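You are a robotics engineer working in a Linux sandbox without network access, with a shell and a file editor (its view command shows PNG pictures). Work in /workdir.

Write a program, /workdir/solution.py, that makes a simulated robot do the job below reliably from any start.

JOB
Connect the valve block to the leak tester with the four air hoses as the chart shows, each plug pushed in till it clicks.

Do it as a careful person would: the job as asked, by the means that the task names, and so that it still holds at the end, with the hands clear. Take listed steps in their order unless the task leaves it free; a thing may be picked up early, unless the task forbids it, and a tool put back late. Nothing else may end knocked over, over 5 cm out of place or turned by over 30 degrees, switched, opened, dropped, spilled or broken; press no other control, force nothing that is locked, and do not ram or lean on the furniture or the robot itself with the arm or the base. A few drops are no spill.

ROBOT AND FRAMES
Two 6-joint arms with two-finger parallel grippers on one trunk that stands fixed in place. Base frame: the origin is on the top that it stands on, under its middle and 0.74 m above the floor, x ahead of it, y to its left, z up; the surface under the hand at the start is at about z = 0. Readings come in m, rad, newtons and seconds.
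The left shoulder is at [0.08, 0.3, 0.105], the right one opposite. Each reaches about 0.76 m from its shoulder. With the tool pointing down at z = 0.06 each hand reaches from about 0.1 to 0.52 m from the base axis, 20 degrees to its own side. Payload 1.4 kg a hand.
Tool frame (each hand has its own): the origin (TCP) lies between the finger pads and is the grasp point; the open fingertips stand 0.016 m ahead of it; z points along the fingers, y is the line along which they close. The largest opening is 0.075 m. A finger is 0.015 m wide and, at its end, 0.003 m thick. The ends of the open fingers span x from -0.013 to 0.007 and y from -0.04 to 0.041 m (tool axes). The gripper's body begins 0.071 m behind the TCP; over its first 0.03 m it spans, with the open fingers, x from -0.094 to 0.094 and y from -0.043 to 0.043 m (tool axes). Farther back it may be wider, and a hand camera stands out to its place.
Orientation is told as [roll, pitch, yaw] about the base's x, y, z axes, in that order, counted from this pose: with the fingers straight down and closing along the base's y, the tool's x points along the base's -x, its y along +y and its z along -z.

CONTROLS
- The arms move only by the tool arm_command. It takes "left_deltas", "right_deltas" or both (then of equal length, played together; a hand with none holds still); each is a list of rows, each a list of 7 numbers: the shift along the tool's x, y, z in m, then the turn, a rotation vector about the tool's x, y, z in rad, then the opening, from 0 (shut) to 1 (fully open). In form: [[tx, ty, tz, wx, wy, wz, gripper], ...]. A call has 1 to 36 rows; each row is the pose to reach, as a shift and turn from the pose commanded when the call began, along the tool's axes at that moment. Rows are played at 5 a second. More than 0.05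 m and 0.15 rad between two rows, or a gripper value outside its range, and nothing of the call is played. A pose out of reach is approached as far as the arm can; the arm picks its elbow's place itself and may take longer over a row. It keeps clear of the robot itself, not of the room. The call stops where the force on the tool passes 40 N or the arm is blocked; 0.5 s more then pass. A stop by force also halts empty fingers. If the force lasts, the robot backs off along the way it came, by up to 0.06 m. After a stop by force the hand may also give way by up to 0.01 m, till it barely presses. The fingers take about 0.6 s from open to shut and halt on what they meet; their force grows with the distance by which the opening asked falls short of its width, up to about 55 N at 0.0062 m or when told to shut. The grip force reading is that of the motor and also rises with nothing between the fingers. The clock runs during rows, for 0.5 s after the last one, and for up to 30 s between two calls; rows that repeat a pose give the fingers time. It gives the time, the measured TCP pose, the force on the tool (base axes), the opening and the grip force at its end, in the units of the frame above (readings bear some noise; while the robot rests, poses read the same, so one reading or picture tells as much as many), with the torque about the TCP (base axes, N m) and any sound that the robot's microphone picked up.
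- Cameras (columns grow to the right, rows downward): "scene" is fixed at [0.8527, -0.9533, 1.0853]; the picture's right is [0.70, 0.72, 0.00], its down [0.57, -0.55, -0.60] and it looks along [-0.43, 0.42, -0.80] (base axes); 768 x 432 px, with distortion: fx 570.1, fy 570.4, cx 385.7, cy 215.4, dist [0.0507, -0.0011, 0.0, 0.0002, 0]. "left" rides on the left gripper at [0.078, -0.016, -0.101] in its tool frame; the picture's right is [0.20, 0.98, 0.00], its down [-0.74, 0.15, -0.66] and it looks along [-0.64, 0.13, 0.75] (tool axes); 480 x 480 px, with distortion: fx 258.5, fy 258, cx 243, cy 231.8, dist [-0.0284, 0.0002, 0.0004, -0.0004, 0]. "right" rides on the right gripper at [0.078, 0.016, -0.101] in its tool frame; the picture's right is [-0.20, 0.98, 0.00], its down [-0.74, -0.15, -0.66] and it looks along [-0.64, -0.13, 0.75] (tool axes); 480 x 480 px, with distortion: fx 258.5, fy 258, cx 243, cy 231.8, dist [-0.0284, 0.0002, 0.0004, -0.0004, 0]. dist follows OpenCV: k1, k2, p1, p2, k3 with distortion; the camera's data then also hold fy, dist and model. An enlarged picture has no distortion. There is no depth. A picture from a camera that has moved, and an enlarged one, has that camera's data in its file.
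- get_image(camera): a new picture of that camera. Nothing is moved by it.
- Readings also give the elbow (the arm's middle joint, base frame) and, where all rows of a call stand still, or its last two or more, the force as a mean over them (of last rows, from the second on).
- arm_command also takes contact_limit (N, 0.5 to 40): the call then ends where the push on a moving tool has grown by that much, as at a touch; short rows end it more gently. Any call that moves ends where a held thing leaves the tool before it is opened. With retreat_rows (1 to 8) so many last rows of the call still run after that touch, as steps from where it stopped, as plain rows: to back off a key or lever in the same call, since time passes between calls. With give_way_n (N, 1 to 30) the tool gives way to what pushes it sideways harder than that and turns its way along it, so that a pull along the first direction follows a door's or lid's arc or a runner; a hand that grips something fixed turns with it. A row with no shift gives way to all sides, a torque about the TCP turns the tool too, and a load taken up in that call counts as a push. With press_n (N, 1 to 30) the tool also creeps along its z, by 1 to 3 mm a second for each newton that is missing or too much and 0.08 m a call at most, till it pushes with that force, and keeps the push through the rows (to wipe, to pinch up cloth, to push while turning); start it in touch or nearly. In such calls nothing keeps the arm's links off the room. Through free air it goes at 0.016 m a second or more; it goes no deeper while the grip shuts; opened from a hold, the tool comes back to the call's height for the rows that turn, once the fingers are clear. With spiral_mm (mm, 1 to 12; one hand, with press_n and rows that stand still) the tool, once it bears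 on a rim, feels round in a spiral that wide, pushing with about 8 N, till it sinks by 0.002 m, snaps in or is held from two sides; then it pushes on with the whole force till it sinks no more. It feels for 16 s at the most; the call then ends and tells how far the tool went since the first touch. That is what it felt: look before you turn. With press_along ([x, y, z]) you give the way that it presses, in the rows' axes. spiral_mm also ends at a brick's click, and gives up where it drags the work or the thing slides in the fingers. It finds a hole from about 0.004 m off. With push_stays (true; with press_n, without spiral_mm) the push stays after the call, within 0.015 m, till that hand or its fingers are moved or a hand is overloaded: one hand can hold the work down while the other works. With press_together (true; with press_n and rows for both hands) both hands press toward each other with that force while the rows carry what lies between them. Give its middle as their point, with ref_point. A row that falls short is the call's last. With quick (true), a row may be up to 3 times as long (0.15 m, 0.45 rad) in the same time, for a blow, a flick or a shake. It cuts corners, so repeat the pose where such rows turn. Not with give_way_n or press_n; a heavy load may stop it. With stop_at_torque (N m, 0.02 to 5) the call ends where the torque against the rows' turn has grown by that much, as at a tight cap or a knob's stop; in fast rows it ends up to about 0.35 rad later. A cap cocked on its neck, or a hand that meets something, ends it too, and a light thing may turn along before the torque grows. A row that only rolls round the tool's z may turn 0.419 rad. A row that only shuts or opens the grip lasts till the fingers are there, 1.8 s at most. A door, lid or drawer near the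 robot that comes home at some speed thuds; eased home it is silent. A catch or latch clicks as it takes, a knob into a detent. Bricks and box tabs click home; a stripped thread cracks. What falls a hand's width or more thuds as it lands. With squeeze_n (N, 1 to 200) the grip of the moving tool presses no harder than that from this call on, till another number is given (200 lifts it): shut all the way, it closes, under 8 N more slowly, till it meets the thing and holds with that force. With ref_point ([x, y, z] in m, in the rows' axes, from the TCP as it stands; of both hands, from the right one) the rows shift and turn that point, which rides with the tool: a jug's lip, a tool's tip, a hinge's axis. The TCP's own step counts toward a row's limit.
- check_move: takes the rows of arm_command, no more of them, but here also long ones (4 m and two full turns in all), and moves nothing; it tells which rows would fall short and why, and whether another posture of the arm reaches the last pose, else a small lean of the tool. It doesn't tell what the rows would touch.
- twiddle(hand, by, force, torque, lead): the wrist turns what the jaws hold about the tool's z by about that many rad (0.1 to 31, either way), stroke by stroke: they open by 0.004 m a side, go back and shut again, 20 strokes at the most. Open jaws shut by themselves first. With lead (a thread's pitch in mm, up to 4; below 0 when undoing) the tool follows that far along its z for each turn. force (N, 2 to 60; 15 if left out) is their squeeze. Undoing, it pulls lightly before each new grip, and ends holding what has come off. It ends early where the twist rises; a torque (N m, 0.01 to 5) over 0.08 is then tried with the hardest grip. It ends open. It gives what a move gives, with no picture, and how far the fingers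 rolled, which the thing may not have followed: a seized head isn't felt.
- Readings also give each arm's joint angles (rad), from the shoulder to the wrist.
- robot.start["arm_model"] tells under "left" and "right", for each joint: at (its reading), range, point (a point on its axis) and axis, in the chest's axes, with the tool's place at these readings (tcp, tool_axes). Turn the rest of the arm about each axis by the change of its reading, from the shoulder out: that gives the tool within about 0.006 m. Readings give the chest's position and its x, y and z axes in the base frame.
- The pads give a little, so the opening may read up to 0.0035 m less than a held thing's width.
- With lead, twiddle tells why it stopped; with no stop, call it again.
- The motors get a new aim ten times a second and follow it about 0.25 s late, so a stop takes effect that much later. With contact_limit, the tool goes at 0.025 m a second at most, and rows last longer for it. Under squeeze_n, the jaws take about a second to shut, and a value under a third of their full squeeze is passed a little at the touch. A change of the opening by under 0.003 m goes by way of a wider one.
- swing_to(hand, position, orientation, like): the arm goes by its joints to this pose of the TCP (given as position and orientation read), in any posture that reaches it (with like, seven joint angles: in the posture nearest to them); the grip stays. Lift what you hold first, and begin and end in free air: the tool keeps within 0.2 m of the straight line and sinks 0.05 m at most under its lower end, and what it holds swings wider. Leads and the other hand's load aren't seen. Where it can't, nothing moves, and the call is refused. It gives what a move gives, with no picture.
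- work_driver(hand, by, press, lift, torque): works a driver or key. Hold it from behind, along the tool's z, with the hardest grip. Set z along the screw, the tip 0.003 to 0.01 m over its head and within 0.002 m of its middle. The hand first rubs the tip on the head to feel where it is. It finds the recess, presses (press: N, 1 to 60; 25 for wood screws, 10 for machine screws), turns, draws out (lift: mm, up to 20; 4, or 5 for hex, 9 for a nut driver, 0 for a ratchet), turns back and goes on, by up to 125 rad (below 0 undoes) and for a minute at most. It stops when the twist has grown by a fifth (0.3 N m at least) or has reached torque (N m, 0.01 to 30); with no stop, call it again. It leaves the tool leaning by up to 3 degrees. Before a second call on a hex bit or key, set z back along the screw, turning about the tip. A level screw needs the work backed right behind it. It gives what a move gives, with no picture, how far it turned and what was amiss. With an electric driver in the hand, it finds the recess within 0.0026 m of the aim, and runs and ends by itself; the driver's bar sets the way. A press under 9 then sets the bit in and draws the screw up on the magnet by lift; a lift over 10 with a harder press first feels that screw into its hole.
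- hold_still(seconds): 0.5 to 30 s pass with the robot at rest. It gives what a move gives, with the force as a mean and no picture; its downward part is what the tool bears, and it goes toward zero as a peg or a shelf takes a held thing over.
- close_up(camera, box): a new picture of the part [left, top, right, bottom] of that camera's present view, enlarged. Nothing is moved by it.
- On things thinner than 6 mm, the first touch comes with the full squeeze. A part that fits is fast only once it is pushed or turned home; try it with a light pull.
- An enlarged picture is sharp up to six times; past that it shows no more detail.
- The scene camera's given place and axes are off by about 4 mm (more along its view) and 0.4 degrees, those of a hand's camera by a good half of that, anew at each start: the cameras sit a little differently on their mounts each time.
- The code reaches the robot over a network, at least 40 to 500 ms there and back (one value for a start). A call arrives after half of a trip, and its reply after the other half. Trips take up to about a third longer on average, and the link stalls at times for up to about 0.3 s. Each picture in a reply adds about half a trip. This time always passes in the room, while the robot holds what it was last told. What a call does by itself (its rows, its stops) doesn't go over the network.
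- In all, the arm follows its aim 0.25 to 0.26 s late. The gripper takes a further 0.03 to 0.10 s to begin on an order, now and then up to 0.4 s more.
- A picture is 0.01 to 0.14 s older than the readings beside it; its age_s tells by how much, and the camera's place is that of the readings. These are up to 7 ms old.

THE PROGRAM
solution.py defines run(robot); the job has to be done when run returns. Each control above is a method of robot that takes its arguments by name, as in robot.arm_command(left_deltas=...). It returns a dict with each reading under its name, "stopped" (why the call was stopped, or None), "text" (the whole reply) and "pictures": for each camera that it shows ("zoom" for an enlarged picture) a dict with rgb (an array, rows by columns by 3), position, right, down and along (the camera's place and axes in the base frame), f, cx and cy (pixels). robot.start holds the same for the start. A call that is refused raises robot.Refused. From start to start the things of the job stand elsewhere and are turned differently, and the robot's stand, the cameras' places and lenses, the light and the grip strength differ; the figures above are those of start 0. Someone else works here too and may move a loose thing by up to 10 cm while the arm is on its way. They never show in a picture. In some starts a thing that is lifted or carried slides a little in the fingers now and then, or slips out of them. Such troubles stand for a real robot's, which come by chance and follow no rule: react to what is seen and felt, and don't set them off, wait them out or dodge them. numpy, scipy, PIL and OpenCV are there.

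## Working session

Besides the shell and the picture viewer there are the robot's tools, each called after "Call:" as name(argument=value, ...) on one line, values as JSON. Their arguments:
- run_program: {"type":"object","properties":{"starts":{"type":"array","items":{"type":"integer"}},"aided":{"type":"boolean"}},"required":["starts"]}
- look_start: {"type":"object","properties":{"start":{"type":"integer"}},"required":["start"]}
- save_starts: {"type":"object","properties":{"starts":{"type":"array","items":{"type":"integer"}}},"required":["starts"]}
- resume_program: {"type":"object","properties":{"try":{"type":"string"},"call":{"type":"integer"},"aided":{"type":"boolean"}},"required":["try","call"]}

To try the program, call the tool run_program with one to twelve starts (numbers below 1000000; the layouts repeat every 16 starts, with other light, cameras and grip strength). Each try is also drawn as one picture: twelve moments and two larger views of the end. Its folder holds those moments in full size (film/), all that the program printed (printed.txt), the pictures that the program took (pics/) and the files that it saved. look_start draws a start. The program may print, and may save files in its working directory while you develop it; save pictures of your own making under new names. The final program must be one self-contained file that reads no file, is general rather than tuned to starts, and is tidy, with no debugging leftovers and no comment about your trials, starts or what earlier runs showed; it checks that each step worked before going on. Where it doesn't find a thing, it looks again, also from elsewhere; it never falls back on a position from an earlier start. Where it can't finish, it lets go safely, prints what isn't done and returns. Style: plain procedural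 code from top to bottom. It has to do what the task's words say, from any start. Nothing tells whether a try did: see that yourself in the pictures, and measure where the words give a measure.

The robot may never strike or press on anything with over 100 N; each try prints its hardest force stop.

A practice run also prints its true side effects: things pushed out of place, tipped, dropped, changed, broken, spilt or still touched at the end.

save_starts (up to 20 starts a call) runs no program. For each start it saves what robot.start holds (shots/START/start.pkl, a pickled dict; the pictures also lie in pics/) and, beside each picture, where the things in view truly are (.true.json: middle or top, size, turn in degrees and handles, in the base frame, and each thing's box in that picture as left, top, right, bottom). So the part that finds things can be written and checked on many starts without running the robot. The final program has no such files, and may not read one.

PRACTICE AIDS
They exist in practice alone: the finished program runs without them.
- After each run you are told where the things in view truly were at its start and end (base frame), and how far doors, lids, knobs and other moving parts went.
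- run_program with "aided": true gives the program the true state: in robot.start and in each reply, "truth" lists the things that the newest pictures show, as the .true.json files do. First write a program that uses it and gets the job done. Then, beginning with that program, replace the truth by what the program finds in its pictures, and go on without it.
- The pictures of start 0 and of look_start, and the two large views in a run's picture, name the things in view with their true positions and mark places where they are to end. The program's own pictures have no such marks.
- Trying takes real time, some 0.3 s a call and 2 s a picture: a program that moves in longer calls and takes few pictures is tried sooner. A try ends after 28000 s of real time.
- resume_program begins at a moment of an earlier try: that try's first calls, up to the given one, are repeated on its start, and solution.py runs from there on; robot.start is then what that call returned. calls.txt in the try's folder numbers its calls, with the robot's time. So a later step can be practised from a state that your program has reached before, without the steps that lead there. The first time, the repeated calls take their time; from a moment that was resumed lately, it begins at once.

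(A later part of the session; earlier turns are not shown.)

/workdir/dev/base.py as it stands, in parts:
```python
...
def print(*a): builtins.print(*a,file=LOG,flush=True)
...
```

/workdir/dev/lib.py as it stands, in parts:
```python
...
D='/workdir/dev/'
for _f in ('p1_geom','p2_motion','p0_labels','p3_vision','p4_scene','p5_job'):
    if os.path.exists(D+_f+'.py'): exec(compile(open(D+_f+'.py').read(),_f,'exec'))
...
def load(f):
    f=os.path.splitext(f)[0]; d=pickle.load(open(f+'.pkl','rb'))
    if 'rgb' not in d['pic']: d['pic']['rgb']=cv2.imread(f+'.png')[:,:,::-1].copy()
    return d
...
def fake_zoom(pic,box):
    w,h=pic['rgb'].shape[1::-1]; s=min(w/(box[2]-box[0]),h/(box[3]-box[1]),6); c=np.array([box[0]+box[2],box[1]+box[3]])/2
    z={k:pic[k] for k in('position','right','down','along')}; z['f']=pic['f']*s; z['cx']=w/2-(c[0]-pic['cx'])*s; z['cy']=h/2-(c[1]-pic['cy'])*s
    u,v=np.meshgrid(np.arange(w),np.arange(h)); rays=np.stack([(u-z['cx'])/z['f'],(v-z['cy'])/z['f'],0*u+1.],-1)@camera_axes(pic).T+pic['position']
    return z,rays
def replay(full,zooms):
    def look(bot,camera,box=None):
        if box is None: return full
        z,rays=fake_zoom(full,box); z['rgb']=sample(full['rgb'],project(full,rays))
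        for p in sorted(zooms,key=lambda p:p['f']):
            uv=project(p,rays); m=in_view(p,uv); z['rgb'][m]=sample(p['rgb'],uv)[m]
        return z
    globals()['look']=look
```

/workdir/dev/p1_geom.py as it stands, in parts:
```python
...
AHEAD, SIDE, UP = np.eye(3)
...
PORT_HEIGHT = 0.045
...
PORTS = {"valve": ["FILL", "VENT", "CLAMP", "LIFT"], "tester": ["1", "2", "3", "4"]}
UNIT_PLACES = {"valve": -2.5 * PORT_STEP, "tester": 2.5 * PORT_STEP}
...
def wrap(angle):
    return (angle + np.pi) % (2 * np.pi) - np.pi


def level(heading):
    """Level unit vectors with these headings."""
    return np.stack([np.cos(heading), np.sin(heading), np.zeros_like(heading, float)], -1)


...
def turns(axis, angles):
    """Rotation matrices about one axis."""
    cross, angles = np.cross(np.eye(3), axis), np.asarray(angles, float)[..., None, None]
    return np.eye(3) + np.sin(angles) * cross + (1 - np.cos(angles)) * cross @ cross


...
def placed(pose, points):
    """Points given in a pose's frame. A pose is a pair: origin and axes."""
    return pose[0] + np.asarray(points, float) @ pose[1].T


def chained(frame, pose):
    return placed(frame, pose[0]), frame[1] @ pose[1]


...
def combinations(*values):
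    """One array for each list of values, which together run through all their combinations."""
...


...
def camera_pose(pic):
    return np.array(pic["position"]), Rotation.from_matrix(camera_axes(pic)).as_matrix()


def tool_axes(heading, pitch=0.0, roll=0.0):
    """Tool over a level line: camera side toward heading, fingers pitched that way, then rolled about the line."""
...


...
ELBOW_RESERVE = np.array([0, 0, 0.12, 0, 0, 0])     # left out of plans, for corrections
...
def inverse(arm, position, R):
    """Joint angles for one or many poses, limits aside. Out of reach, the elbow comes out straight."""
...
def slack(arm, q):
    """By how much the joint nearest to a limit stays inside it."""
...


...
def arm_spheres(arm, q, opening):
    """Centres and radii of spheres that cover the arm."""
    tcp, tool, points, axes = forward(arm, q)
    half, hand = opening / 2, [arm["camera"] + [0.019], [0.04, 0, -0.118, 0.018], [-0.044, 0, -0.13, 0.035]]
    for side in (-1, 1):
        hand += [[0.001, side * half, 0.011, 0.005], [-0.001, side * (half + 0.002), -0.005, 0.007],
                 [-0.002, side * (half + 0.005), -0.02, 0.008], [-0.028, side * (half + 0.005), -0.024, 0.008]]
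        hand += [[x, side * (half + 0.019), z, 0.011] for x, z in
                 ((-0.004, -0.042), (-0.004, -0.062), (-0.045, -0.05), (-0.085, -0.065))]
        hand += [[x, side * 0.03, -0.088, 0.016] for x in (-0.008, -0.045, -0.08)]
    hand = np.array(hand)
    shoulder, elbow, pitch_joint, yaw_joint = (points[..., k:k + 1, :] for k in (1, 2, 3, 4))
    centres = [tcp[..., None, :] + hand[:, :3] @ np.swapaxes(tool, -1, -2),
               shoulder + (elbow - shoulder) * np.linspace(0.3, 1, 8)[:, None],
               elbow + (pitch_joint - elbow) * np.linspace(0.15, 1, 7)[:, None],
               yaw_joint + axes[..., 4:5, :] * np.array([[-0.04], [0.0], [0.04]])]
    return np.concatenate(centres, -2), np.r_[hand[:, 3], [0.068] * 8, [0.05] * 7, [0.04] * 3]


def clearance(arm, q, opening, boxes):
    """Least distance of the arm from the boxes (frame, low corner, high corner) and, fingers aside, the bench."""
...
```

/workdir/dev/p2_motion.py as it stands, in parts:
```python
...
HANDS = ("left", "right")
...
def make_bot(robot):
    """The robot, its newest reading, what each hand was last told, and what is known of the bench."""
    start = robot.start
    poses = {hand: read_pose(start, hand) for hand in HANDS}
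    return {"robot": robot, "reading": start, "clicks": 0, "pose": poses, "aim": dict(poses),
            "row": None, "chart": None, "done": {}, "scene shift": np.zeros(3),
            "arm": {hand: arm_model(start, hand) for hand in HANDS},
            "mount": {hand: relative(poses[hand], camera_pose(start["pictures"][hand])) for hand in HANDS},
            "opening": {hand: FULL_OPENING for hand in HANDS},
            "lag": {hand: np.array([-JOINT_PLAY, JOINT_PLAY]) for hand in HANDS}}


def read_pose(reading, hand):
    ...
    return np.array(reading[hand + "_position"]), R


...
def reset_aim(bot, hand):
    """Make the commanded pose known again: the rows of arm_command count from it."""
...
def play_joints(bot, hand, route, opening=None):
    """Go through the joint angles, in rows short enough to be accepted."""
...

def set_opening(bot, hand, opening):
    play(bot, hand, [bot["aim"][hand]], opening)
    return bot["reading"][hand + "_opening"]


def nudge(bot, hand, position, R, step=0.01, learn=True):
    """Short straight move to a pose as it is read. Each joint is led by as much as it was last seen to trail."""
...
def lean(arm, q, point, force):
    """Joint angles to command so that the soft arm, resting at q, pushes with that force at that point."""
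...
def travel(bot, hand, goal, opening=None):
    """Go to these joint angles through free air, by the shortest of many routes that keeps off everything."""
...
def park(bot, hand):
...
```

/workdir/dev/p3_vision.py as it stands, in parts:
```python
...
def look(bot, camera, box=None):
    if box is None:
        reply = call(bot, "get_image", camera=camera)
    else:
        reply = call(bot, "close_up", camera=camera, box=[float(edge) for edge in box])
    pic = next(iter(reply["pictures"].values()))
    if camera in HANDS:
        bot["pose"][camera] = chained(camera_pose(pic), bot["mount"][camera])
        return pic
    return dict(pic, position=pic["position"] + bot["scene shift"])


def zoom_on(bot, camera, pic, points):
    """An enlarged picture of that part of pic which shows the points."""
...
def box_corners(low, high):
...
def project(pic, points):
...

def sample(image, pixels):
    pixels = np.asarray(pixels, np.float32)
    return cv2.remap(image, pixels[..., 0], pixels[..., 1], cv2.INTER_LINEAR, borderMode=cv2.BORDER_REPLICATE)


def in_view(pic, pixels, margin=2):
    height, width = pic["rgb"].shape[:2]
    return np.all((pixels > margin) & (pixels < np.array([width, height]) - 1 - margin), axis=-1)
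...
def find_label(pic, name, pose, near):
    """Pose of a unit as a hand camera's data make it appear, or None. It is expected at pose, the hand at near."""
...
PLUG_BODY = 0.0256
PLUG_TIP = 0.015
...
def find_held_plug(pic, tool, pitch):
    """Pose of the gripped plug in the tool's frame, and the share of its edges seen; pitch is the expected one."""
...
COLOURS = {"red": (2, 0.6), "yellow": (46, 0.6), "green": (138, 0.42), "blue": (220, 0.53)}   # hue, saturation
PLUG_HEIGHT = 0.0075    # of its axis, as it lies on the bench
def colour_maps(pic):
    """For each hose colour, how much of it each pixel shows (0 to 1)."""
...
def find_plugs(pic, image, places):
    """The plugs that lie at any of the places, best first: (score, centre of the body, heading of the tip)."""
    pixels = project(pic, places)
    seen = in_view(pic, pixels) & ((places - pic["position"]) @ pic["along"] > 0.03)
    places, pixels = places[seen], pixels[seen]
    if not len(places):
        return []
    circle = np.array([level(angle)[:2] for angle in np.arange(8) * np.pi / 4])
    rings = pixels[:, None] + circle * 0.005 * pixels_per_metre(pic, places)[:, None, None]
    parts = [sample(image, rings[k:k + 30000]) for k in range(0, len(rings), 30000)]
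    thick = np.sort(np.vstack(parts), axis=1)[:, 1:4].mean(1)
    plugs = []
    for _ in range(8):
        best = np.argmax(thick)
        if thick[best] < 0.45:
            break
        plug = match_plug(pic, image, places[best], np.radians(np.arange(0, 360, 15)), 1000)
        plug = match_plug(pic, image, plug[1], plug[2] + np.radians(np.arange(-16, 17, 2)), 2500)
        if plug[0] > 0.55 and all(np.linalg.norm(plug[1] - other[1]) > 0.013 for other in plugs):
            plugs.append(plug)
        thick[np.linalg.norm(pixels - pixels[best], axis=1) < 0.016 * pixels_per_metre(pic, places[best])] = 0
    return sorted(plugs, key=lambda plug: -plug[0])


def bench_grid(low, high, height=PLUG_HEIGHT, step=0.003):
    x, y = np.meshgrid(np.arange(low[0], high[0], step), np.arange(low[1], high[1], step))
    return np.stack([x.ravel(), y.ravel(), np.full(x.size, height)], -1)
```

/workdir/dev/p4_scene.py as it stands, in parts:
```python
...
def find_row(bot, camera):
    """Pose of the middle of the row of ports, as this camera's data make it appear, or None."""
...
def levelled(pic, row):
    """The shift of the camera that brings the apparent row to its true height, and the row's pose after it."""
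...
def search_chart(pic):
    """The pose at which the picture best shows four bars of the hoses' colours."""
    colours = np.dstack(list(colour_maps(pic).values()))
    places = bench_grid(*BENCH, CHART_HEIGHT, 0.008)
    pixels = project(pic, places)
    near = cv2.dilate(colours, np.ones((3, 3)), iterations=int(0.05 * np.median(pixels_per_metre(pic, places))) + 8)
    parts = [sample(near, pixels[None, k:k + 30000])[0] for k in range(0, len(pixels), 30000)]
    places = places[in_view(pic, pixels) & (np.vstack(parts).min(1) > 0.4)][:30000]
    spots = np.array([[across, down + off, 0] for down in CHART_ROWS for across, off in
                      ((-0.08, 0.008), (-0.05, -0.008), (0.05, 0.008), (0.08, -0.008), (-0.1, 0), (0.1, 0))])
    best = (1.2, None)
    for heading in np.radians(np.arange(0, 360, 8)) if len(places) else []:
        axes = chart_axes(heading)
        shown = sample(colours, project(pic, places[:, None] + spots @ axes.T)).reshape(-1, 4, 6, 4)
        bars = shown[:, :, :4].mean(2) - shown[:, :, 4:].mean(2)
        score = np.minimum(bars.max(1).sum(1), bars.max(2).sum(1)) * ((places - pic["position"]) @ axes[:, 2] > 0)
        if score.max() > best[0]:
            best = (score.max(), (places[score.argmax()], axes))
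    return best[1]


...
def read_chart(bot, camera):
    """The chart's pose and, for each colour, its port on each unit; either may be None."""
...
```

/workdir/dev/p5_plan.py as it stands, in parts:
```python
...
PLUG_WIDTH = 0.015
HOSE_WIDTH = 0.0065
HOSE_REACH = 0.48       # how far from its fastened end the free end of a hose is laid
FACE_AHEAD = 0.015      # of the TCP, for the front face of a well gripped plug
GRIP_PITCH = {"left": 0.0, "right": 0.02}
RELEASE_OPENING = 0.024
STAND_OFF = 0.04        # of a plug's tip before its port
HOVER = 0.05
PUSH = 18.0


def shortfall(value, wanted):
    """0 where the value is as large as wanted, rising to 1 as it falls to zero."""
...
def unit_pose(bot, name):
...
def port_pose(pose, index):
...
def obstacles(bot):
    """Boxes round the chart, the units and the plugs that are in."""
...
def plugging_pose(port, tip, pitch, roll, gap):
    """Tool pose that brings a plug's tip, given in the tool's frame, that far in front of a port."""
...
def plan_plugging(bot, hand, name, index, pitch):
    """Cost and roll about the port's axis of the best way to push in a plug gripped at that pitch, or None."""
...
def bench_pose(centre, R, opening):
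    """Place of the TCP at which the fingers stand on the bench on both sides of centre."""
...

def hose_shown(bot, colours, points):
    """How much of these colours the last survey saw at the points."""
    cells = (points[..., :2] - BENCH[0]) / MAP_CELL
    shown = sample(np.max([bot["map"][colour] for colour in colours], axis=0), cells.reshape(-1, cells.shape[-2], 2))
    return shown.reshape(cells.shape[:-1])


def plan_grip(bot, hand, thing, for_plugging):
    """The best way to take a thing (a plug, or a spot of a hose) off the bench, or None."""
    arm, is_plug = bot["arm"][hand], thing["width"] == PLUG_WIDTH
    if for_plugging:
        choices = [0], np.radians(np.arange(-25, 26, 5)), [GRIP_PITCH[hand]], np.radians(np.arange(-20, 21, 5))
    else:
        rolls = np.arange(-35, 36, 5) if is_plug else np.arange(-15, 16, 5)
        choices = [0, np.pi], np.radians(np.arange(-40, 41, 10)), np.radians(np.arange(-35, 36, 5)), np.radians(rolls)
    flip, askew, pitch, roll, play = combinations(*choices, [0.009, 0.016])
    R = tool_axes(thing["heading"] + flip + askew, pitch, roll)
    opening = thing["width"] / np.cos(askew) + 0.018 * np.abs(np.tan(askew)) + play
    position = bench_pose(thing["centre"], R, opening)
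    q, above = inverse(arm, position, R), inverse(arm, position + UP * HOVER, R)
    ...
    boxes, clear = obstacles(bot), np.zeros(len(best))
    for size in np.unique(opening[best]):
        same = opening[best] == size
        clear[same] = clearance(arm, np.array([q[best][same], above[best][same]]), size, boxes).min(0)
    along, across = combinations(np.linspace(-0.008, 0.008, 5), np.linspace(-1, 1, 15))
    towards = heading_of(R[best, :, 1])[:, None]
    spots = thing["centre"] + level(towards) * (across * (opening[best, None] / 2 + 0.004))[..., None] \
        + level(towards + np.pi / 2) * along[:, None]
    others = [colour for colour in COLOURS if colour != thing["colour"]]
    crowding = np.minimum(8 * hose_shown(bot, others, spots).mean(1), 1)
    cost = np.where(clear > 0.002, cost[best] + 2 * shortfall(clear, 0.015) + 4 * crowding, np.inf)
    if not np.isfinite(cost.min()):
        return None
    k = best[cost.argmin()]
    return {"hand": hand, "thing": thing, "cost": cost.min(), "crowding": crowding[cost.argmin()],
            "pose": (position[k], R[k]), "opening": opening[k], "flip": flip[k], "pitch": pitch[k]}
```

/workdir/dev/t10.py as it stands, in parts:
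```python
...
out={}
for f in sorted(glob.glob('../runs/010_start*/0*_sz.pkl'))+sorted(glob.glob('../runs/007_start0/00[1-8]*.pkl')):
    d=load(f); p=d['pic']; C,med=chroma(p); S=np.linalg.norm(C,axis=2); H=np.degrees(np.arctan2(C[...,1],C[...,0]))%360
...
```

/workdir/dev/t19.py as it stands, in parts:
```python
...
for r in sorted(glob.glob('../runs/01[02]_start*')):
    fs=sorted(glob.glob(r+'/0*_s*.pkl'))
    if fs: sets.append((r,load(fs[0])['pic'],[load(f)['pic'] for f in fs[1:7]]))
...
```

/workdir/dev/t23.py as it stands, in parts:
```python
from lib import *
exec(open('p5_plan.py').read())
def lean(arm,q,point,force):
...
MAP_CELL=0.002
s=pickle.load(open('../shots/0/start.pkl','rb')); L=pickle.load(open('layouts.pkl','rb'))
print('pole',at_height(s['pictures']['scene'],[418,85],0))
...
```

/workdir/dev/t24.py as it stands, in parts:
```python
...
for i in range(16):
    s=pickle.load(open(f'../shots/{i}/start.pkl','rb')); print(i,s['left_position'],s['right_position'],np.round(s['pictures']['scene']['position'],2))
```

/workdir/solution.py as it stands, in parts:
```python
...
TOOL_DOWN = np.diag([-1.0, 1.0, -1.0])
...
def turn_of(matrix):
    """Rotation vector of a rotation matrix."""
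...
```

```bash
cd /workdir/dev; sed -i 's/\[0.068\] \* 8/[0.06] * 8/' p1_geom.py; python3 - <<'E'
s=open('p5_plan.py').read()
s=s.replace('GRIP_PITCH = {"left": 0.0, "right": 0.02}','GRIP_PITCH = 0.045').replace('GRIP_PITCH[hand]','GRIP_PITCH')
s=s.replace('''PUSH = 18.0
''','''PUSH = 18.0
MAP_CELL = 0.002
MAP_AREA = np.array([[-0.1, -0.56], [0.37, 0.56]])      # where hoses are looked for, in the frame of the row
''')
a=s.index('def hose_shown'); b=s.index('def plan_grip')
s=s[:a]+'''def on_map(bot, layer, points):
    """Values of a layer of the bench's map at the points."""
    cells = (((points - bot["row"][0]) @ bot["row"][1])[..., :2] - MAP_AREA[0]) / MAP_CELL
    return sample(layer, cells.reshape(-1, cells.shape[-2], 2)).reshape(cells.shape[:-1])


def other_hoses(bot, colour):
    return np.max([layer for other, layer in bot["map"].items() if other != colour], axis=0)


def hose_spots(bot, plug):
    """Spots of the hose behind a plug, as things to grip."""
    layer, spots = cv2.GaussianBlur(bot["map"][plug["colour"]], (0, 0), 1), []
    heading, bends = plug["heading"], np.radians(np.arange(-30, 31, 3))
    point = (plug["centre"] - level(heading) * 0.02) * [1, 1, 0] + UP * HOSE_WIDTH / 2
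    for behind in np.arange(0.03, 0.17, 0.01):
        shown = on_map(bot, layer, point - level(heading + bends)[:, None] * np.linspace(0.005, 0.02, 6)[:, None])
        shown = shown.mean(1) - 0.2 * np.abs(bends)
        if shown.max() < 0.15:
            break
        heading += bends[shown.argmax()]
        point = point - level(heading) * 0.01
        spots.append(dict(plug, centre=point, heading=heading, width=HOSE_WIDTH, behind=behind))
    return spots[1::2]


'''+s[b:]
s=s.replace('''    others = [colour for colour in COLOURS if colour != thing["colour"]]
    crowding = np.minimum(8 * hose_shown(bot, others, spots).mean(1), 1)
''','''    crowding = np.minimum(8 * on_map(bot, other_hoses(bot, thing["colour"]), spots).mean(1), 1)
''')
s=s.replace('''"cost": cost.min(), "crowding": crowding[cost.argmin()],
            "pose": (position[k], R[k]), "opening": opening[k], "flip": flip[k], "pitch": pitch[k]}''','''"cost": cost.min(), "pose": (position[k], R[k]),
            "opening": opening[k], "flip": flip[k], "pitch": pitch[k]}''')
s+='''def handy_places(bot, job):
    """Centres and headings at which a plug can be taken for the job, and how awkward each is."""
    name, index, colour = job
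    x, y, heading = combinations(np.arange(0.06, 0.24, 0.02), np.arange(-0.36, 0.47, 0.015),
                                 np.radians(np.arange(0, 360, 20)))
    centre = placed(bot["row"], np.c_[x, y, 0 * x + PLUG_HEIGHT - PORT_HEIGHT])
    R, cost = tool_axes(heading, GRIP_PITCH), np.full(len(x), np.inf)
    for hand in HANDS:
        arm, plugging = bot["arm"][hand], plan_plugging(bot, hand, name, index, GRIP_PITCH)
        if plugging:
            q = inverse(arm, centre + UP * 0.009, R)
            fits = slack(arm, q) > 0.15
            clear = clearance(arm, q[fits], RELEASE_OPENING, obstacles(bot))
            awkward = plugging[0] + 2 * shortfall(slack(arm, q[fits]), 0.45) + 2 * shortfall(clear, 0.022)
            cost[fits] = np.minimum(cost[fits], np.where(clear > 0.008, awkward, np.inf))
    free = cv2.distanceTransform((other_hoses(bot, colour) < 0.3).astype(np.uint8), cv2.DIST_L2, 3) * MAP_CELL
    axis = centre[:, None] + level(heading)[:, None] * np.linspace(-0.025, 0.025, 6)[:, None]
    cost += 3 * shortfall(on_map(bot, free, axis).min(1), 0.035)
    for (other, port), fastened in bot["done"].items():
        if fastened == colour:
            rear = centre - level(heading) * 0.06
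            cost[np.linalg.norm(rear - port_pose(unit_pose(bot, other), port)[0], axis=1) > HOSE_REACH] = np.inf
    return [values[np.isfinite(cost)] for values in (centre, heading, cost)]


def plan_laying(bot, grip, places):
    """Cost and tool pose of the best way to lay the gripped thing so that its plug lies at one of the places."""
    arm, thing = bot["arm"][grip["hand"]], grip["thing"]
    k, roll, tilt = combinations(np.arange(len(places[0])), np.radians([-36, -18, 0, 18, 36]), [-0.2, 0, 0.2])
    centre, heading, cost = (values[k] for values in places)
    R = tool_axes(heading + grip["flip"], grip["pitch"] + tilt, roll)
    spot = centre - level(heading) * thing["behind"]
    position = bench_pose(spot, R, thing["width"]) + UP * (0.004 + 0.03 * np.abs(tilt[:, None]))
    q, above = inverse(arm, position, R), inverse(arm, position + UP * HOVER, R)
    room, way = np.minimum(slack(arm, q), slack(arm, above) + 0.05), np.linalg.norm(spot - thing["centre"], axis=1)
    cost = cost + shortfall(room, 0.2) + 0.8 * roll ** 2 + 8 * tilt ** 2 + 2 * way + 2 * shortfall(way, 0.04) \\
        + 0.25 * wrap(heading - thing["heading"]) ** 2
    trailing = (thing["centre"] - spot) @ level(thing["heading"]) >= 0.8 * thing["behind"]
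    best = np.argsort(cost)
    best = best[((room > 0.05) & (trailing | (thing["behind"] == 0)))[best]][:1500]
    if not len(best):
        return None
    clear = clearance(arm, np.array([q[best], above[best]]), RELEASE_OPENING, obstacles(bot)).min(0)
    cost = np.where(clear > 0.005, cost[best] + 2 * shortfall(clear, 0.015), np.inf)
    k = best[cost.argmin()]
    return (cost.min(), (position[k], R[k])) if np.isfinite(cost.min()) else None


def plug_for(bot, job):
    """The loose plug that is to go into the job's port, or None where it was not seen."""
    name, _, colour = job
    plugs = bot["plugs"][colour]
    if colour in bot["done"].values():
        return plugs[0] if plugs else None
    towards = [np.sign(UNIT_PLACES[name]) * (plug["centre"] - bot["row"][0]) @ bot["row"][1][:, 1] for plug in plugs[:2]]
    return plugs[np.argmax(towards)] if len(plugs) > 1 or sum(towards) > 0 else None


def plan_step(bot, jobs, tries):
    """What to do next: the job, the way ("plug in", "move plug" or "move hose"), the grip and where to lay it."""
    best, places = (np.inf, None), {}
    for way, extra in (("plug in", 0), ("move plug", 1.8), ("move hose", 3.5)):
        for order, job in enumerate(jobs):
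            name, index, _ = job
            plug = plug_for(bot, job)
            early = name == "tester" and any(other[0] == name and other[1] < index for other in jobs)
            base = extra + 0.05 * order + 2.5 * early + 1.5 * tries.count((job, way))
            if plug is None or base > best[0]:
                continue
            for hand, thing in itertools.product(HANDS, hose_spots(bot, plug) if way == "move hose" else [plug]):
                grip = plan_grip(bot, hand, thing, way == "plug in")
                cost = base + grip["cost"] + 8 * thing["behind"] if grip else np.inf
                if cost >= best[0]:
                    continue
                if way == "plug in":
                    then = plan_plugging(bot, hand, name, index, GRIP_PITCH)
                else:
                    places[job] = places.get(job) or handy_places(bot, job)
                    then = plan_laying(bot, grip, places[job])
                if then and cost + then[0] / 2 < best[0]:
                    best = (cost + then[0] / 2, (job, way, grip, then[1]))
    return best[1]


'''
open('p5_plan.py','w').write(s)

s=open('p4_scene.py').read()
open('p4_scene.py','w').write(s)
E
cat > p6_job.py <<'E'
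# ---------------------------------------------------------------- looking round

LOOKOUT = np.array([0, -0.1, 1.3, 1.4, np.pi / 2, 0])      # a posture high over everything on the bench


def viewpoints(bot):
    """The scene camera, then each hand's camera at one place after another."""
    yield "scene"
    yield "scene"
    for hand in HANDS[::-1]:
        for swing, twist in ((0, 2), (-0.6, 2), (-1.2, 2), (-1.2, -2), (-0.6, -2), (0, -2), (0.6, -2), (0, 0)):
            if travel(bot, hand, LOOKOUT + [swing, 0, 0, 0, 0, twist]):
                yield hand
        park(bot, hand)


def locate_units(bot):
    for camera in viewpoints(bot):
        row = find_row(bot, camera)
        if row:
            shift, bot["row"] = levelled(bot["picture"], row)
            bot["scene shift"] = bot["scene shift"] + shift * (camera == "scene")
            return True
    return False


def learn_wiring(bot):
    """The jobs (unit, port, colour) that the chart gives, or None."""
    for camera in viewpoints(bot):
        chart, wiring = read_chart(bot, camera)
        bot["chart"] = chart if wiring else bot["chart"] or chart
        if wiring:
            return sorted((name, ports[name], colour) for colour, ports in wiring.items() for name in PORTS)
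    return None


def hidden(bot, pic, points):
    """Which of the points lie behind a known thing, as the picture sees them."""
    behind = np.zeros(points.shape[:-1], bool)
    for frame, low, high in obstacles(bot):
        eye = (pic["position"] - frame[0]) @ frame[1]
        rays = (points - pic["position"]) @ frame[1] + 1e-9
        bounds = (low - 0.005 - eye) / rays, (high + 0.005 - eye) / rays
        enters, leaves = np.minimum(*bounds).max(-1), np.maximum(*bounds).min(-1)
        behind |= (enters < leaves) & (leaves > 0) & (enters < 1)
    return behind


def plugs_among(bot, pic, image, places, colour):
    """The loose plugs at any of the places, best first; image tells where the picture shows their colour."""
    pixels = project(pic, places)
    places = places[in_view(pic, pixels) & (sample(image, pixels) > 0.4)]
    return [{"score": score, "centre": centre, "heading": heading, "colour": colour, "width": PLUG_WIDTH, "behind": 0}
            for score, centre, heading in find_plugs(pic, image, places[~hidden(bot, pic, places)])]


def survey(bot, camera):
    """Find the loose plugs, and map where the hoses lie."""
    pic = look(bot, camera)
    if camera == "scene":
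        bot["chart"] = search_chart(pic) or bot["chart"]
    cells = placed(bot["row"], bench_grid(*MAP_AREA, 0.004 - PORT_HEIGHT, MAP_CELL))
    bot["map"] = {colour: np.zeros(cells.shape[:2], np.float32) for colour in COLOURS}
    found = []
    for half in (cells[:len(cells) // 2 + 20], cells[len(cells) // 2 - 20:]):
        zoom = zoom_on(bot, camera, pic, half[::20, ::20].reshape(-1, 3))
        pixels = project(zoom, cells)
        seen = in_view(zoom, pixels) & ~hidden(bot, zoom, cells)
        for colour, image in colour_maps(zoom).items():
            bot["map"][colour] = np.maximum(bot["map"][colour], sample(image, pixels) * seen)
            found += plugs_among(bot, zoom, image, half + UP * (PLUG_HEIGHT - 0.004), colour)
    bot["plugs"] = {colour: [] for colour in COLOURS}
    for plug in sorted(found, key=lambda plug: -plug["score"]):
        known = bot["plugs"][plug["colour"]]
        if all(np.linalg.norm(plug["centre"] - other["centre"]) > 0.02 for other in known):
            known.append(plug)


def sight(bot, hand, thing, radius):
    """The thing as the hand's camera sees it within radius of where it is expected, or None."""
    pic, centre = look(bot, hand), thing["centre"]
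    image = colour_maps(pic)[thing["colour"]]
    if thing["width"] == PLUG_WIDTH:
        places = bench_grid(centre - radius, centre + radius, PLUG_HEIGHT, 0.002)
        plugs = [plug for plug in plugs_among(bot, pic, image, places, thing["colour"]) if plug["score"] > 0.62]
        return max(plugs, key=lambda plug: plug["score"] - 2 * np.linalg.norm(plug["centre"] - centre), default=None)
    bend, aside = combinations(np.radians(np.arange(-24, 25, 4)), np.arange(-radius, radius, 0.001))
    along, across = combinations(np.linspace(-0.012, 0.012, 9), np.linspace(-0.004, 0.004, 5))
    headings = thing["heading"] + bend
    centres = centre + level(thing["heading"] + np.pi / 2) * aside[:, None]
    strips = centres[:, None] + level(headings)[:, None] * along[:, None] \
        + level(headings + np.pi / 2)[:, None] * across[:, None]
    shown = sample(image, project(pic, strips)).mean(1) - 2 * np.abs(aside)
    return dict(thing, centre=centres[shown.argmax()], heading=headings[shown.argmax()]) if shown.max() > 0.3 else None


def gripped_plug(bot, hand, colour):
    """The gripped plug's tip in the tool's frame, its pitch and how far its face stands ahead of the TCP, or None."""
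    pic = zoom_on(bot, hand, bot["robot"].start["pictures"][hand], placed(
        read_pose(bot["robot"].start, hand), box_corners((-0.015, -0.022, 0.006), (0.038, 0.022, 0.012))))
    tool = bot["pose"][hand]
    plug, share = find_held_plug(pic, tool, -GRIP_PITCH)
    body, tip = sample(colour_maps(pic)[colour], project(pic, placed(chained(tool, plug), [
        [[-0.003, side, -0.007] for side in (-0.002, 0, 0.002)], [[ahead, 0, 0] for ahead in (0.009, 0.012, 0.014)]])))
    if share < 0.4 or body.mean() < 0.25 or tip.min() > 0.4:
        return None
    ray = plug[0] - bot["arm"][hand]["camera"]
    ahead = plug[0][0] + ray[0] / ray[2] * (0.0095 - plug[0][2])
    return placed(plug, AHEAD * PLUG_TIP), np.arcsin(plug[1][2, 0]), ahead


# ---------------------------------------------------------------- handling

AIM_OFFSETS = 0.001 * np.array([[0, 0, 0], [0, 0, 0], [0, 0, -1.5], [0, 0, 1.5], [0, 1.5, 0], [0, -1.5, 0]])


def holds(bot, hand, width):
    return width - 0.003 < bot["reading"][hand + "_opening"] < width + 0.0025


def rise(bot, hand, height=HOVER):
    position, R = bot["pose"][hand]
    return nudge(bot, hand, position + UP * height, R, 0.02, learn=False)


def grip_on_bench(bot, hand, position, R, width):
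    """Lower the hand till its fingers touch the bench, and shut them. Returns whether they hold that width."""
    for depth in (0.006, 0.012, 0.018):
        if not nudge(bot, hand, position - UP * depth, R, 0.005, learn=False):
            return False
        if bot["pose"][hand][0][2] > position[2] - depth + 0.002:
            break
    set_opening(bot, hand, 0.0 if width == PLUG_WIDTH else width - 0.004)
    return holds(bot, hand, width)


def take(bot, grip):
    """Go to the thing, centre the hand over it by its camera, and grip it."""
    hand, thing, (position, R) = grip["hand"], grip["thing"], grip["pose"]
    arm = bot["arm"][hand]
    if not travel(bot, hand, inverse(arm, position + UP * HOVER, R), grip["opening"]):
        return False
    for radius in (0.05, 0.02, 0.015):
        seen = sight(bot, hand, thing, radius)
        if seen is None:
            return False
        twist = wrap(2 * (seen["heading"] - thing["heading"])) / 2
        options = turns(UP, twist * np.linspace(1, 0, 5)) @ R
        places = bench_pose(seen["centre"], options, grip["opening"])
        fits = slack(arm, inverse(arm, places, options) + ELBOW_RESERVE / 2) > 0.02
        if not fits.any():
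            return False
        thing, position, R = seen, places[fits.argmax()], options[fits.argmax()]
        if clearance(arm, inverse(arm, position, R), grip["opening"], obstacles(bot)) < -0.015:
            return False
        if radius < 0.05 and np.linalg.norm((position - bot["pose"][hand][0])[:2]) < 0.003:
            break
        if not nudge(bot, hand, position + UP * 0.022, R, 0.015):
            return False
    return grip_on_bench(bot, hand, position, R, thing["width"])


def settle_grip(bot, hand, job):
    """Check how the plug lies in the fingers, and grip it anew till that suits. Returns what gripped_plug does."""
    name, index, colour = job
    for again in (True, True, False):
        held = gripped_plug(bot, hand, colour)
        if held is None:
            return None
        _, pitch, ahead = held
        plugging = plan_plugging(bot, hand, name, index, pitch)
        if plugging and (plugging[0] < 0.8 or not again) and 0.011 < ahead < 0.021:
            return held
        centre = placed(bot["pose"][hand], [ahead - PLUG_BODY / 2, 0, 0.009]) * [1, 1, 0] + UP * PLUG_HEIGHT
        R = bot["pose"][hand][1] @ turns(SIDE, GRIP_PITCH - pitch)
        position = bench_pose(centre, R, RELEASE_OPENING)
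        if not again:
            return None
        set_opening(bot, hand, RELEASE_OPENING)
        if not (nudge(bot, hand, position + UP * 0.008, R, 0.005) and grip_on_bench(bot, hand, position, R, PLUG_WIDTH)):
            return None


def lay_down(bot, hand, position, R, width):
    """Carry what the hand holds to that pose on the bench, and let go of it there."""
    carried = rise(bot, hand) and travel(bot, hand, inverse(bot["arm"][hand], position + UP * HOVER, R))
    if carried and holds(bot, hand, width) and nudge(bot, hand, position + UP * 0.012, R, 0.015):
        nudge(bot, hand, position, R, 0.005, learn=False)
    set_opening(bot, hand, width + 0.012)


def sight_port(bot, task):
    """Look at the label. Updates the task's port, and returns where the plug's tip is in its frame, or None."""
    hand = task["hand"]
    pic = look(bot, hand)
    seen = find_label(pic, task["name"], task["unit"], bot["pose"][hand][0])
    if seen is None:
        return None
    task["unit"], task["port"] = seen, port_pose(seen, task["index"])
    return (placed(bot["pose"][hand], task["tip"]) - task["port"][0]) @ seen[1] - task["offset"]


def pose_at(task, gap):
    """Tool pose that puts the plug's tip that far in front of the port."""
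    port = placed(task["port"], task["offset"]), task["port"][1]
    return plugging_pose(port, task["tip"], task["pitch"], task["roll"], gap)


def line_up(bot, task):
    """Bring the plug's tip just before the middle of the port."""
    for gap in (0.012, 0.005, 0.004, 0.003, 0.003, 0.003, 0.003):
        if not nudge(bot, task["hand"], *pose_at(task, gap)):
            return False
        miss = sight_port(bot, task)
        if miss is None:
            return False
        if miss[0] < 0.006 and np.linalg.norm(miss[1:]) < 0.0008:
            break
    return np.linalg.norm(miss[1:]) < 0.002


def bear(bot, task, pose, force):
    """Rest at the pose and push along the port's axis with that force; below zero it pulls."""
    arm, (point, axes) = bot["arm"][task["hand"]], task["port"]
    return play_joints(bot, task["hand"], [lean(arm, inverse(arm, *pose), point, axes @ AHEAD * -force)] * 2)


def push_home(bot, task):
    """Push the plug in till it clicks, and try it with a light pull. Returns whether it is fast."""
    hand, clicks = task["hand"], bot["clicks"]
    if not nudge(bot, hand, *pose_at(task, -0.003), 0.004, learn=False):
        return False
    for force in (4, 8, 12, 16, 20, 24, 28):
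        if not bear(bot, task, pose_at(task, -PLUG_TIP), force):
            break
        miss = sight_port(bot, task)
        if bot["clicks"] > clicks or miss is None or (force >= 16 and miss[0] > -0.005):
            break
    home = bot["pose"][hand]
    bear(bot, task, home, 0)
    miss = sight_port(bot, task)
    if bot["clicks"] == clicks and (miss is None or miss[0] > 0.003 - PLUG_TIP):
        return False
    home = bot["pose"][hand]
    bear(bot, task, home, -6 if bot["clicks"] > clicks else -12)
    pulled = sight_port(bot, task)
    bear(bot, task, home, 0)
    if miss is None or pulled is None:
        return bot["clicks"] > clicks
    return pulled[0] - miss[0] < 0.002


def plug_in(bot, hand, job, held):
    """Carry the gripped plug to its port and push it in. Returns whether it is fast there."""
    name, index, colour = job
    arm, expected = bot["arm"][hand], unit_pose(bot, name)
    task = {"hand": hand, "name": name, "index": index, "unit": expected, "port": port_pose(expected, index),
            "tip": held[0], "pitch": held[1], "offset": np.zeros(3),
            "roll": plan_plugging(bot, hand, name, index, held[1])[1]}
    position, R = pose_at(task, STAND_OFF)
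    if not (rise(bot, hand) and travel(bot, hand, inverse(arm, position + UP * 0.015, R))):
        return False
    for task["offset"] in AIM_OFFSETS:
        if not holds(bot, hand, PLUG_WIDTH) or sight_port(bot, task) is None:
            return False
        nudge(bot, hand, *pose_at(task, STAND_OFF))
        held = gripped_plug(bot, hand, colour)
        plugging = held and 0.009 < held[2] < 0.025 and plan_plugging(bot, hand, name, index, held[1])
        if not plugging or sight_port(bot, task) is None:
            return False
        task.update(tip=held[0], pitch=held[1], roll=plugging[1])
        if line_up(bot, task) and push_home(bot, task):
            return True
        nudge(bot, hand, *pose_at(task, 0.015), learn=False)
    nudge(bot, hand, *pose_at(task, STAND_OFF), learn=False)
    return False


def leave_plug(bot, hand):
    """Let go of a plug that is in, and draw the fingers off it."""
    set_opening(bot, hand, RELEASE_OPENING)
    position, R = bot["pose"][hand]
    nudge(bot, hand, position - R[:, 2] * 0.025 + UP * 0.015 + bot["row"][1] @ AHEAD * 0.015, R, learn=False)


def put_back(bot, grip, job):
    """After a step that failed, lay down what the hand still holds where it is handy."""
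    hand, width = grip["hand"], grip["thing"]["width"]
    if bot["pose"][hand][0][2] > 0.035 and bot["opening"][hand] < width and holds(bot, hand, width):
        laying = plan_laying(bot, grip, handy_places(bot, job))
        lay_down(bot, hand, *(laying[1] if laying else grip["pose"]), width)
    else:
        set_opening(bot, hand, max(bot["reading"][hand + "_opening"], width) + 0.009)


def do_step(bot, job, way, grip, laying):
    """Returns whether the step worked. It ends with the hand empty and parked."""
    hand = grip["hand"]
    worked = take(bot, grip)
    if worked and way == "plug in":
        held = settle_grip(bot, hand, job)
        worked = bool(held) and plug_in(bot, hand, job, held)
    if not worked:
        put_back(bot, grip, job)
        rise(bot, hand)
    elif way == "plug in":
        bot["done"][job[:2]] = job[2]
        leave_plug(bot, hand)
    else:
        lay_down(bot, hand, *laying, grip["thing"]["width"])
        rise(bot, hand)
    park(bot, hand)
    return worked


def next_step(bot, jobs, tries):
    for camera in viewpoints(bot):
        survey(bot, camera)
        step = plan_step(bot, jobs, tries)
        if step:
            return step
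    return None


def run(robot):
    bot = make_bot(robot)
    for hand in HANDS:
        reset_aim(bot, hand)
        rise(bot, hand, 0.11)
        park(bot, hand)
    jobs = locate_units(bot) and learn_wiring(bot)
    if not jobs:
        print("Not done: no hose is connected; the", "chart" if bot["row"] else "units", "could not be made out.")
        return
    tries = []
    while jobs and len(tries) < 40:
        step = next_step(bot, jobs, tries)
        if step is None:
            break
        for hand in HANDS:
            park(bot, hand)
        tries.append(step[:2])
        do_step(bot, *step)
        jobs = [job for job in jobs if job[:2] not in bot["done"]]
    for hand in HANDS:
        park(bot, hand)
    for name, index, colour in jobs:
        print(f"Not done: the {colour} hose is not in port {PORTS[name][index]} of the {name}.")
    if not jobs:
        print("All four hoses are connected.")
E
python3 - <<'E'
s=open('p3_vision.py').read()
s=s.replace('''        bot["pose"][camera] = chained(camera_pose(pic), bot["mount"][camera])
        return pic
    return dict(pic, position=pic["position"] + bot["scene shift"])
''','''        bot["pose"][camera] = chained(camera_pose(pic), bot["mount"][camera])
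    bot["picture"] = dict(pic, position=pic["position"] + bot["scene shift"] * (camera == "scene"))
    return bot["picture"]
''')
s=s.replace('''    return np.stack([x.ravel(), y.ravel(), np.full(x.size, height)], -1)''','''    return np.stack([x, y, np.full_like(x, height)], -1)''').replace("def bench_grid(low, high, height=PLUG_HEIGHT, step=0.003):","def bench_grid(low, high, height, step):")
a=s.index('    pixels = project(pic, places)\n    seen = in_view(pic, pixels) & ((places'); b=s.index('    circle = np.array')
s=s[:a]+'''    if not len(places):
        return []
    pixels = project(pic, places)
'''+s[b:]
s=s.replace('''    parts = [sample(image, rings[k:k + 30000]) for k in range(0, len(rings), 30000)]
    thick = np.sort(np.vstack(parts), axis=1)[:, 1:4].mean(1)''','''    thick = np.sort(sample(image, rings), axis=1)[:, 1:4].mean(1)''')
s=s.replace('''def sample(image, pixels):
    pixels = np.asarray(pixels, np.float32)
    return cv2.remap(image, pixels[..., 0], pixels[..., 1], cv2.INTER_LINEAR, borderMode=cv2.BORDER_REPLICATE)
''','''def sample(image, pixels):
    """The image's values at an array of pixels of any shape."""
    flat = np.asarray(pixels, np.float32).reshape(1, -1, 2)
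    parts = [cv2.remap(image, flat[:, k:k + 30000], None, cv2.INTER_LINEAR, borderMode=cv2.BORDER_REPLICATE)
             for k in range(0, flat.shape[1], 30000)]
    return np.hstack(parts).reshape(np.shape(pixels)[:-1] + image.shape[2:])
''')
open('p3_vision.py','w').write(s)
s=open('p4_scene.py').read()
s=s.replace('''    parts = [sample(near, pixels[None, k:k + 30000])[0] for k in range(0, len(pixels), 30000)]
    places = places[in_view(pic, pixels) & (np.vstack(parts).min(1) > 0.4)][:30000]
''','''    places = places[in_view(pic, pixels) & (sample(near, pixels).min(-1) > 0.4)]
''')
open('p4_scene.py','w').write(s)
s=open('p5_plan.py').read()
s=s.replace('''    cells = (((points - bot["row"][0]) @ bot["row"][1])[..., :2] - MAP_AREA[0]) / MAP_CELL
    return sample(layer, cells.reshape(-1, cells.shape[-2], 2)).reshape(cells.shape[:-1])
''','''    return sample(layer, (((points - bot["row"][0]) @ bot["row"][1])[..., :2] - MAP_AREA[0]) / MAP_CELL)
''')
open('p5_plan.py','w').write(s)
s=open('lib.py').read()
s=s.replace("'p5_job')","'p5_plan','p6_job')")
s=s.replace("        if box is None: return full\n","        bot['picture']=full=dict(full0,position=full0['position']+bot['scene shift'])\n        if box is None: return full\n").replace("def replay(full,zooms):","def replay(full0,zooms):")
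s=s.replace("z,rays=fake_zoom(full,box); z['rgb']=sample(full['rgb'],project(full,rays))","z,rays=fake_zoom(full0,box); z['rgb']=sample(full0['rgb'],project(full0,rays))").replace("        return z\n    globals()","        return dict(z,position=full['position'])\n    globals()")
open('lib.py','w').write(s)
E
cat > build.sh <<'E'
#!/bin/bash
# build.sh [extra files]: solution.py from the parts
cd /workdir/dev; cat p1_geom.py p2_motion.py p0_labels.py p3_vision.py p4_scene.py p5_plan.py p6_job.py "$@" > ../solution.py; python3 -m py_compile ../solution.py; python3 -m pyflakes ../solution.py 2>/dev/null
E
chmod +x build.sh; ./build.sh
cat > t25.py <<'E'
import lib
from lib import *
class Rob: pass
sets=[]
for r in sorted(glob.glob('../runs/010_start*')):
    fs=sorted(glob.glob(r+'/0*_s*.pkl'))
    if fs: sets.append((r,int(r[-2:])%16,load(fs[0])['pic'],[load(f)['pic'] for f in fs[1:7]]))
for i in range(16): sets.append((i,i,pickle.load(open(f'../shots/{i}/start.pkl','rb'))['pictures']['scene'],[]))
L=pickle.load(open('layouts.pkl','rb'))
lib.viewpoints=lambda bot: iter(['scene'])
for r,i,full,zooms in sets[int(sys.argv[1]):int(sys.argv[2])]:
    rob=Rob(); rob.start=pickle.load(open(f'../shots/{i}/start.pkl','rb')); bot=make_bot(rob); replay(full,zooms); t=time.time()
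    if not locate_units(bot): print(r,'no row'); continue
    t1=time.time(); jobs=learn_wiring(bot); t2=time.time(); survey(bot,'scene'); t3=time.time()
    err=[]
    for c,p,hd in L[i]['plugs']:
        f=min(bot['plugs'][c][:2],key=lambda f:np.linalg.norm(f['centre']-p),default=None)
        err.append('%d/%d/%.2f'%(1000*np.linalg.norm((f['centre']-p+level(hd)*0.004)[:2]),np.degrees(wrap(f['heading']-hd)),f['score']) if f else '-')
    print(r,bot['row'][0].round(3),'jobs' if jobs else 'NOJOBS',bot['chart'] and bot['chart'][0].round(2),' '.join(err),'extra',[round(f['score'],2) for c in COLOURS for f in bot['plugs'][c][2:]])
    jobs=jobs or [('tester',0,'red'),('tester',1,'green'),('tester',2,'blue'),('tester',3,'yellow'),('valve',0,'blue'),('valve',1,'red'),('valve',2,'yellow'),('valve',3,'green')]
    st=plan_step(bot,jobs,[]); print('   ',st and (st[:2],st[2]['hand'],round(st[2]['cost'],2)),'t %.1f %.1f %.1f %.1f'%(t1-t,t2-t1,t3-t2,time.time()-t3))
E
python3 t25.py 0 19
```

```text
../runs/010_start21 [ 0.327 -0.31   0.045] jobs [ 0.15 -0.75  0.12] 19/1/0.87 14/-2/0.93 19/3/0.84 14/-1/0.91 19/2/0.86 14/-1/0.93 17/0/0.87 14/-1/0.95 extra []
    ((('valve', 2, 'yellow'), 'plug in'), 'right', np.float64(0.7)) t 2.9 1.1 4.9 0.1
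../runs/010_start22 [ 0.311 -0.306  0.045] jobs [ 0.07 -0.7   0.12] 7/0/0.91 8/0/0.82 6/0/0.92 7/2/0.80 6/0/0.91 8/-1/0.80 6/1/0.88 9/-1/0.83 extra [0.55]
    ((('valve', 0, 'blue'), 'plug in'), 'right', np.float64(0.16)) t 2.2 0.9 4.3 0.1
../runs/010_start25 [ 0.315 -0.303  0.045] jobs [ 0.21 -0.76  0.12] 0/0/0.85 4/0/0.81 0/0/0.84 0/-2/0.86 4/1/0.80 1/1/0.88 3/-1/0.79 extra []
    ((('tester', 0, 'red'), 'plug in'), 'left', np.float64(0.12)) t 2.2 1.0 4.1 0.0
0 no row
1 no row
2 no row
3 no row
4 no row
5 no row
6 no row
7 no row
8 no row
9 no row
10 no row
11 no row
12 [ 0.32  -0.295  0.045] NOJOBS None 4/-1/0.94 11/1/0.84 6/0/0.91 11/0/0.87 6/0/0.91 12/0/0.84 5/1/0.94 12/-2/0.90 extra [0.65, 0.62]
    ((('valve', 3, 'green'), 'plug in'), 'right', np.float64(0.05)) t 4.3 0.1 7.1 0.1
13 no row
14 no row
15 no row
```

```bash
cd /workdir/dev; cat > dbg.py <<'E'


import builtins, pickle, time, traceback
LOG=open('log.txt','w'); T0=time.time()
def log(*a): builtins.print(*a,file=LOG,flush=True)
def mm(v): return (np.asarray(v)*1000).round(1).tolist()
def deg(R): return np.degrees(turn_of(R)).round(1).tolist()
NSNAP=[0]; TRUTH={}; NCALL=[0]; STEPS=[0]; MAXSTEPS=99
_call=call
def call(bot,control,**a):
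    t=time.time(); r=_call(bot,control,**a); NCALL[0]+=1
    if r.get('truth'): TRUTH['now']=r['truth']
    extra=[l[:230] for l in r['text'].split('\n') if not l.startswith(('left_','right_','chest','clock','right joints','left joints'))]
    if control in('get_image','close_up'):
        p=next(iter(r['pictures'].values())); NSNAP[0]+=1; name='%03d_%s%s'%(NSNAP[0],a['camera'][0],'z' if 'box' in a else '')
        q=dict(p); q.pop('rgb')
        pickle.dump(dict(pic=q,read={k:v for k,v in bot['reading'].items() if k not in('pictures','arm_model','truth')},truth=r.get('truth'),mount=bot['mount'],shift=bot['scene shift'],row=bot['row'],chart=bot['chart'],done=dict(bot['done'])),open(name+'.pkl','wb'))
        cv2.imwrite(name+'.png',p['rgb'][:,:,::-1]); log('    #%d pic'%NCALL[0],name,[e for e in extra if 'heard' in e] or '')
    else:
        h=a.get('hand') or ('left' if 'left_deltas' in a else 'right')
        log('    #%d t=%.1f (%.0fs) %s %s n=%d'%(NCALL[0],r['clock'],time.time()-t,control[:5],h[0],len(a.get(h+'_deltas',[]))),mm(r[h+'_position']),'F',r[h+'_force'],'op',r[h+'_opening'],extra or '')
        if extra and any('snap' not in e for e in extra): log('!! ',extra)
    return r
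_nudge=nudge
def nudge(bot,hand,position,R,*a,**k):
    q0=inverse(bot['arm'][hand],*bot['pose'][hand]); ok=_nudge(bot,hand,position,R,*a,**k); p,A=bot['pose'][hand]; q=inverse(bot['arm'][hand],p,A)
    log('      nudge miss',mm(p-position),deg(A@R.T),'dq',((q-q0)*1000).round().astype(int).tolist(),'trail',((inverse(bot['arm'][hand],*bot['aim'][hand])-q)*1000).round().astype(int).tolist(),'q',q.round(2).tolist())
    return ok
def true_near(p):
    T=[t for t in TRUTH.get('now',[]) if t['name'].endswith('hose plug')]
    t=min(T,key=lambda t:np.linalg.norm(np.array(t['centre'])-p),default=None)
    return ('true',t['name'][0],mm(t['centre']),t['tilt']) if t else ''
def watch(name,show,indent='  '):
    f=globals()[name]
    def g(*a,**k):
        r=f(*a,**k)
        try: log(indent+name,*show(r,*a))
        except Exception: log(indent+name,'?',traceback.format_exc()[-200:])
        return r
    globals()[name]=g
def thing_s(t): return t and '%s %s %d deg %.2f b%.2f'%(t['colour'],mm(t['centre'][:2]),np.degrees(t['heading']),t['score'],t['behind'])
def pose_s(R): return 'R(h,p,r)=%s'%np.degrees(Rotation.from_matrix(R@TOOL_DOWN).as_euler('ZXY'))[[0,2,1]].__add__([180,0,0]).round().tolist()
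watch('locate_units',lambda r,bot:[r,bot['row'] and mm(bot['row'][0]),bot['row'] and deg(bot['row'][1]),mm(bot['scene shift'])],'')
watch('learn_wiring',lambda r,bot:[r,bot['chart'] and mm(bot['chart'][0])],'')
watch('survey',lambda r,bot,c:[c]+['%s(%d,%d,%d,%.2f)'%(k[0],*(1000*p['centre'][:2]),np.degrees(p['heading']),p['score']) for k,v in bot['plugs'].items() for p in v],'')
watch('plan_step',lambda r,*a:[r and (r[:2],r[2]['hand'],'cost %.2f op %.3f'%(r[2]['cost'],r[2]['opening']),thing_s(r[2]['thing']),pose_s(r[2]['pose'][1]),'-> roll %d'%np.degrees(r[3]) if r[1]=='plug in' else '-> %s %s'%(mm(r[3][0]),pose_s(r[3][1])))],'')
watch('sight',lambda r,bot,h,t,rad:[thing_s(r),true_near(t['centre'])])
watch('grip_on_bench',lambda r,bot,h,p,*a:[r,bot['reading'][h+'_opening'],'dz',mm(bot['pose'][h][0]-p),'F',bot['reading'][h+'_force']])
watch('find_held_plug',lambda r,*a:[mm(r[0][0]),deg(r[0][1]),'share %.2f'%r[1]],'    ')
watch('gripped_plug',lambda r,*a:[r and 'tip %s pitch %.1f ahead %.1f'%(mm(r[0]),np.degrees(r[1]),r[2]*1000)])
watch('sight_port',lambda r,bot,t:[r if r is None else mm(r),'unit',mm(t['unit'][0]),deg(t['unit'][1]),'roll %d'%np.degrees(t['roll']),true_near(bot['pose'][t['hand']][0])])
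watch('bear',lambda r,bot,t,p,f:[f,r,bot['reading'][t['hand']+'_force'],'clicks',bot['clicks']])
for n in('take','line_up','push_home','plug_in','put_back','lay_down'): watch(n,lambda r,*a:[r],' ')
watch('travel',lambda r,*a:[r],'    ')
watch('do_step',lambda r,bot,*a:[r,'t=%.0f real=%.0f call=%d'%(bot['reading']['clock'],time.time()-T0,NCALL[0])],'')
_next=next_step
def next_step(*a):
    STEPS[0]+=1
    return _next(*a) if STEPS[0]<=MAXSTEPS else None
_run=run
def run(robot):
    try: _run(robot)
    except Exception: log(traceback.format_exc()); builtins.print('crashed')
E
echo "MAXSTEPS=3" > x.py; ./build.sh dbg.py x.py
```

```text
(no output)
```

Call:
run_program(starts=[32], aided=true)

```text
start 32: the program ran to its end; ended at 134 s after 75 calls; force stops 0; side effects: none; picture: runs/012_start32/film.png
truly, at the start (base frame, m): blue air hose middle [0.467, -0.223, 0.004]; blue hose plug middle [0.424, -0.528, 0.008], turned 178.0 degrees; blue hose plug middle [0.462, 0.086, 0.008], turned -157.0 degrees; red air hose middle [0.433, -0.186, 0.005]; red hose plug middle [0.512, -0.483, 0.008], turned 41.0 degrees; red hose plug middle [0.392, 0.119, 0.008], turned -171.0 degrees; yellow air hose middle [0.335, -0.406, 0.004]; yellow hose plug middle [0.319, -0.715, 0.008], turned -179.0 degrees; yellow hose plug middle [0.35, -0.096, 0.008], turned -180.0 degrees; green air hose middle [0.529, -0.272, 0.004]; green hose plug middle [0.52, -0.582, 0.008], turned -165.0 degrees; green hose plug middle [0.535, 0.038, 0.008], turned -164.0 degrees; hose chart middle [0.072, -0.74, 0.133], turned 83.0 degrees
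truly, at the end (base frame, m): blue air hose middle [0.468, -0.269, 0.004]; blue hose plug middle [0.395, -0.561, 0.008], turned 148.0 degrees; blue hose plug middle [0.465, 0.038, 0.008], turned -159.0 degrees; red air hose middle [0.435, -0.137, 0.005]; red hose plug middle [0.522, -0.433, 0.008], turned 16.0 degrees; red hose plug middle [0.377, 0.167, 0.008], turned -169.0 degrees; yellow air hose middle [0.335, -0.406, 0.004]; yellow hose plug middle [0.319, -0.715, 0.008], turned -179.0 degrees; yellow hose plug middle [0.35, -0.096, 0.008], turned -180.0 degrees; green air hose middle [0.517, -0.205, 0.006]; green hose plug middle [0.396, -0.477, 0.008], turned 54.0 degrees; green hose plug middle [0.512, 0.093, 0.008], turned 9.0 degrees
Not done: the red hose is not in port 1 of the tester.
Not done: the green hose is not in port 2 of the tester.
Not done: the blue hose is not in port 3 of the tester.
Not done: the yellow hose is not in port 4 of the tester.
Not done: the blue hose is not in port FILL of the valve.
Not done: the red hose is not in port VENT of the valve.
Not done: the yellow hose is not in port CLAMP of the valve.
Not done: the green hose is not in port LIFT of the valve.
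```

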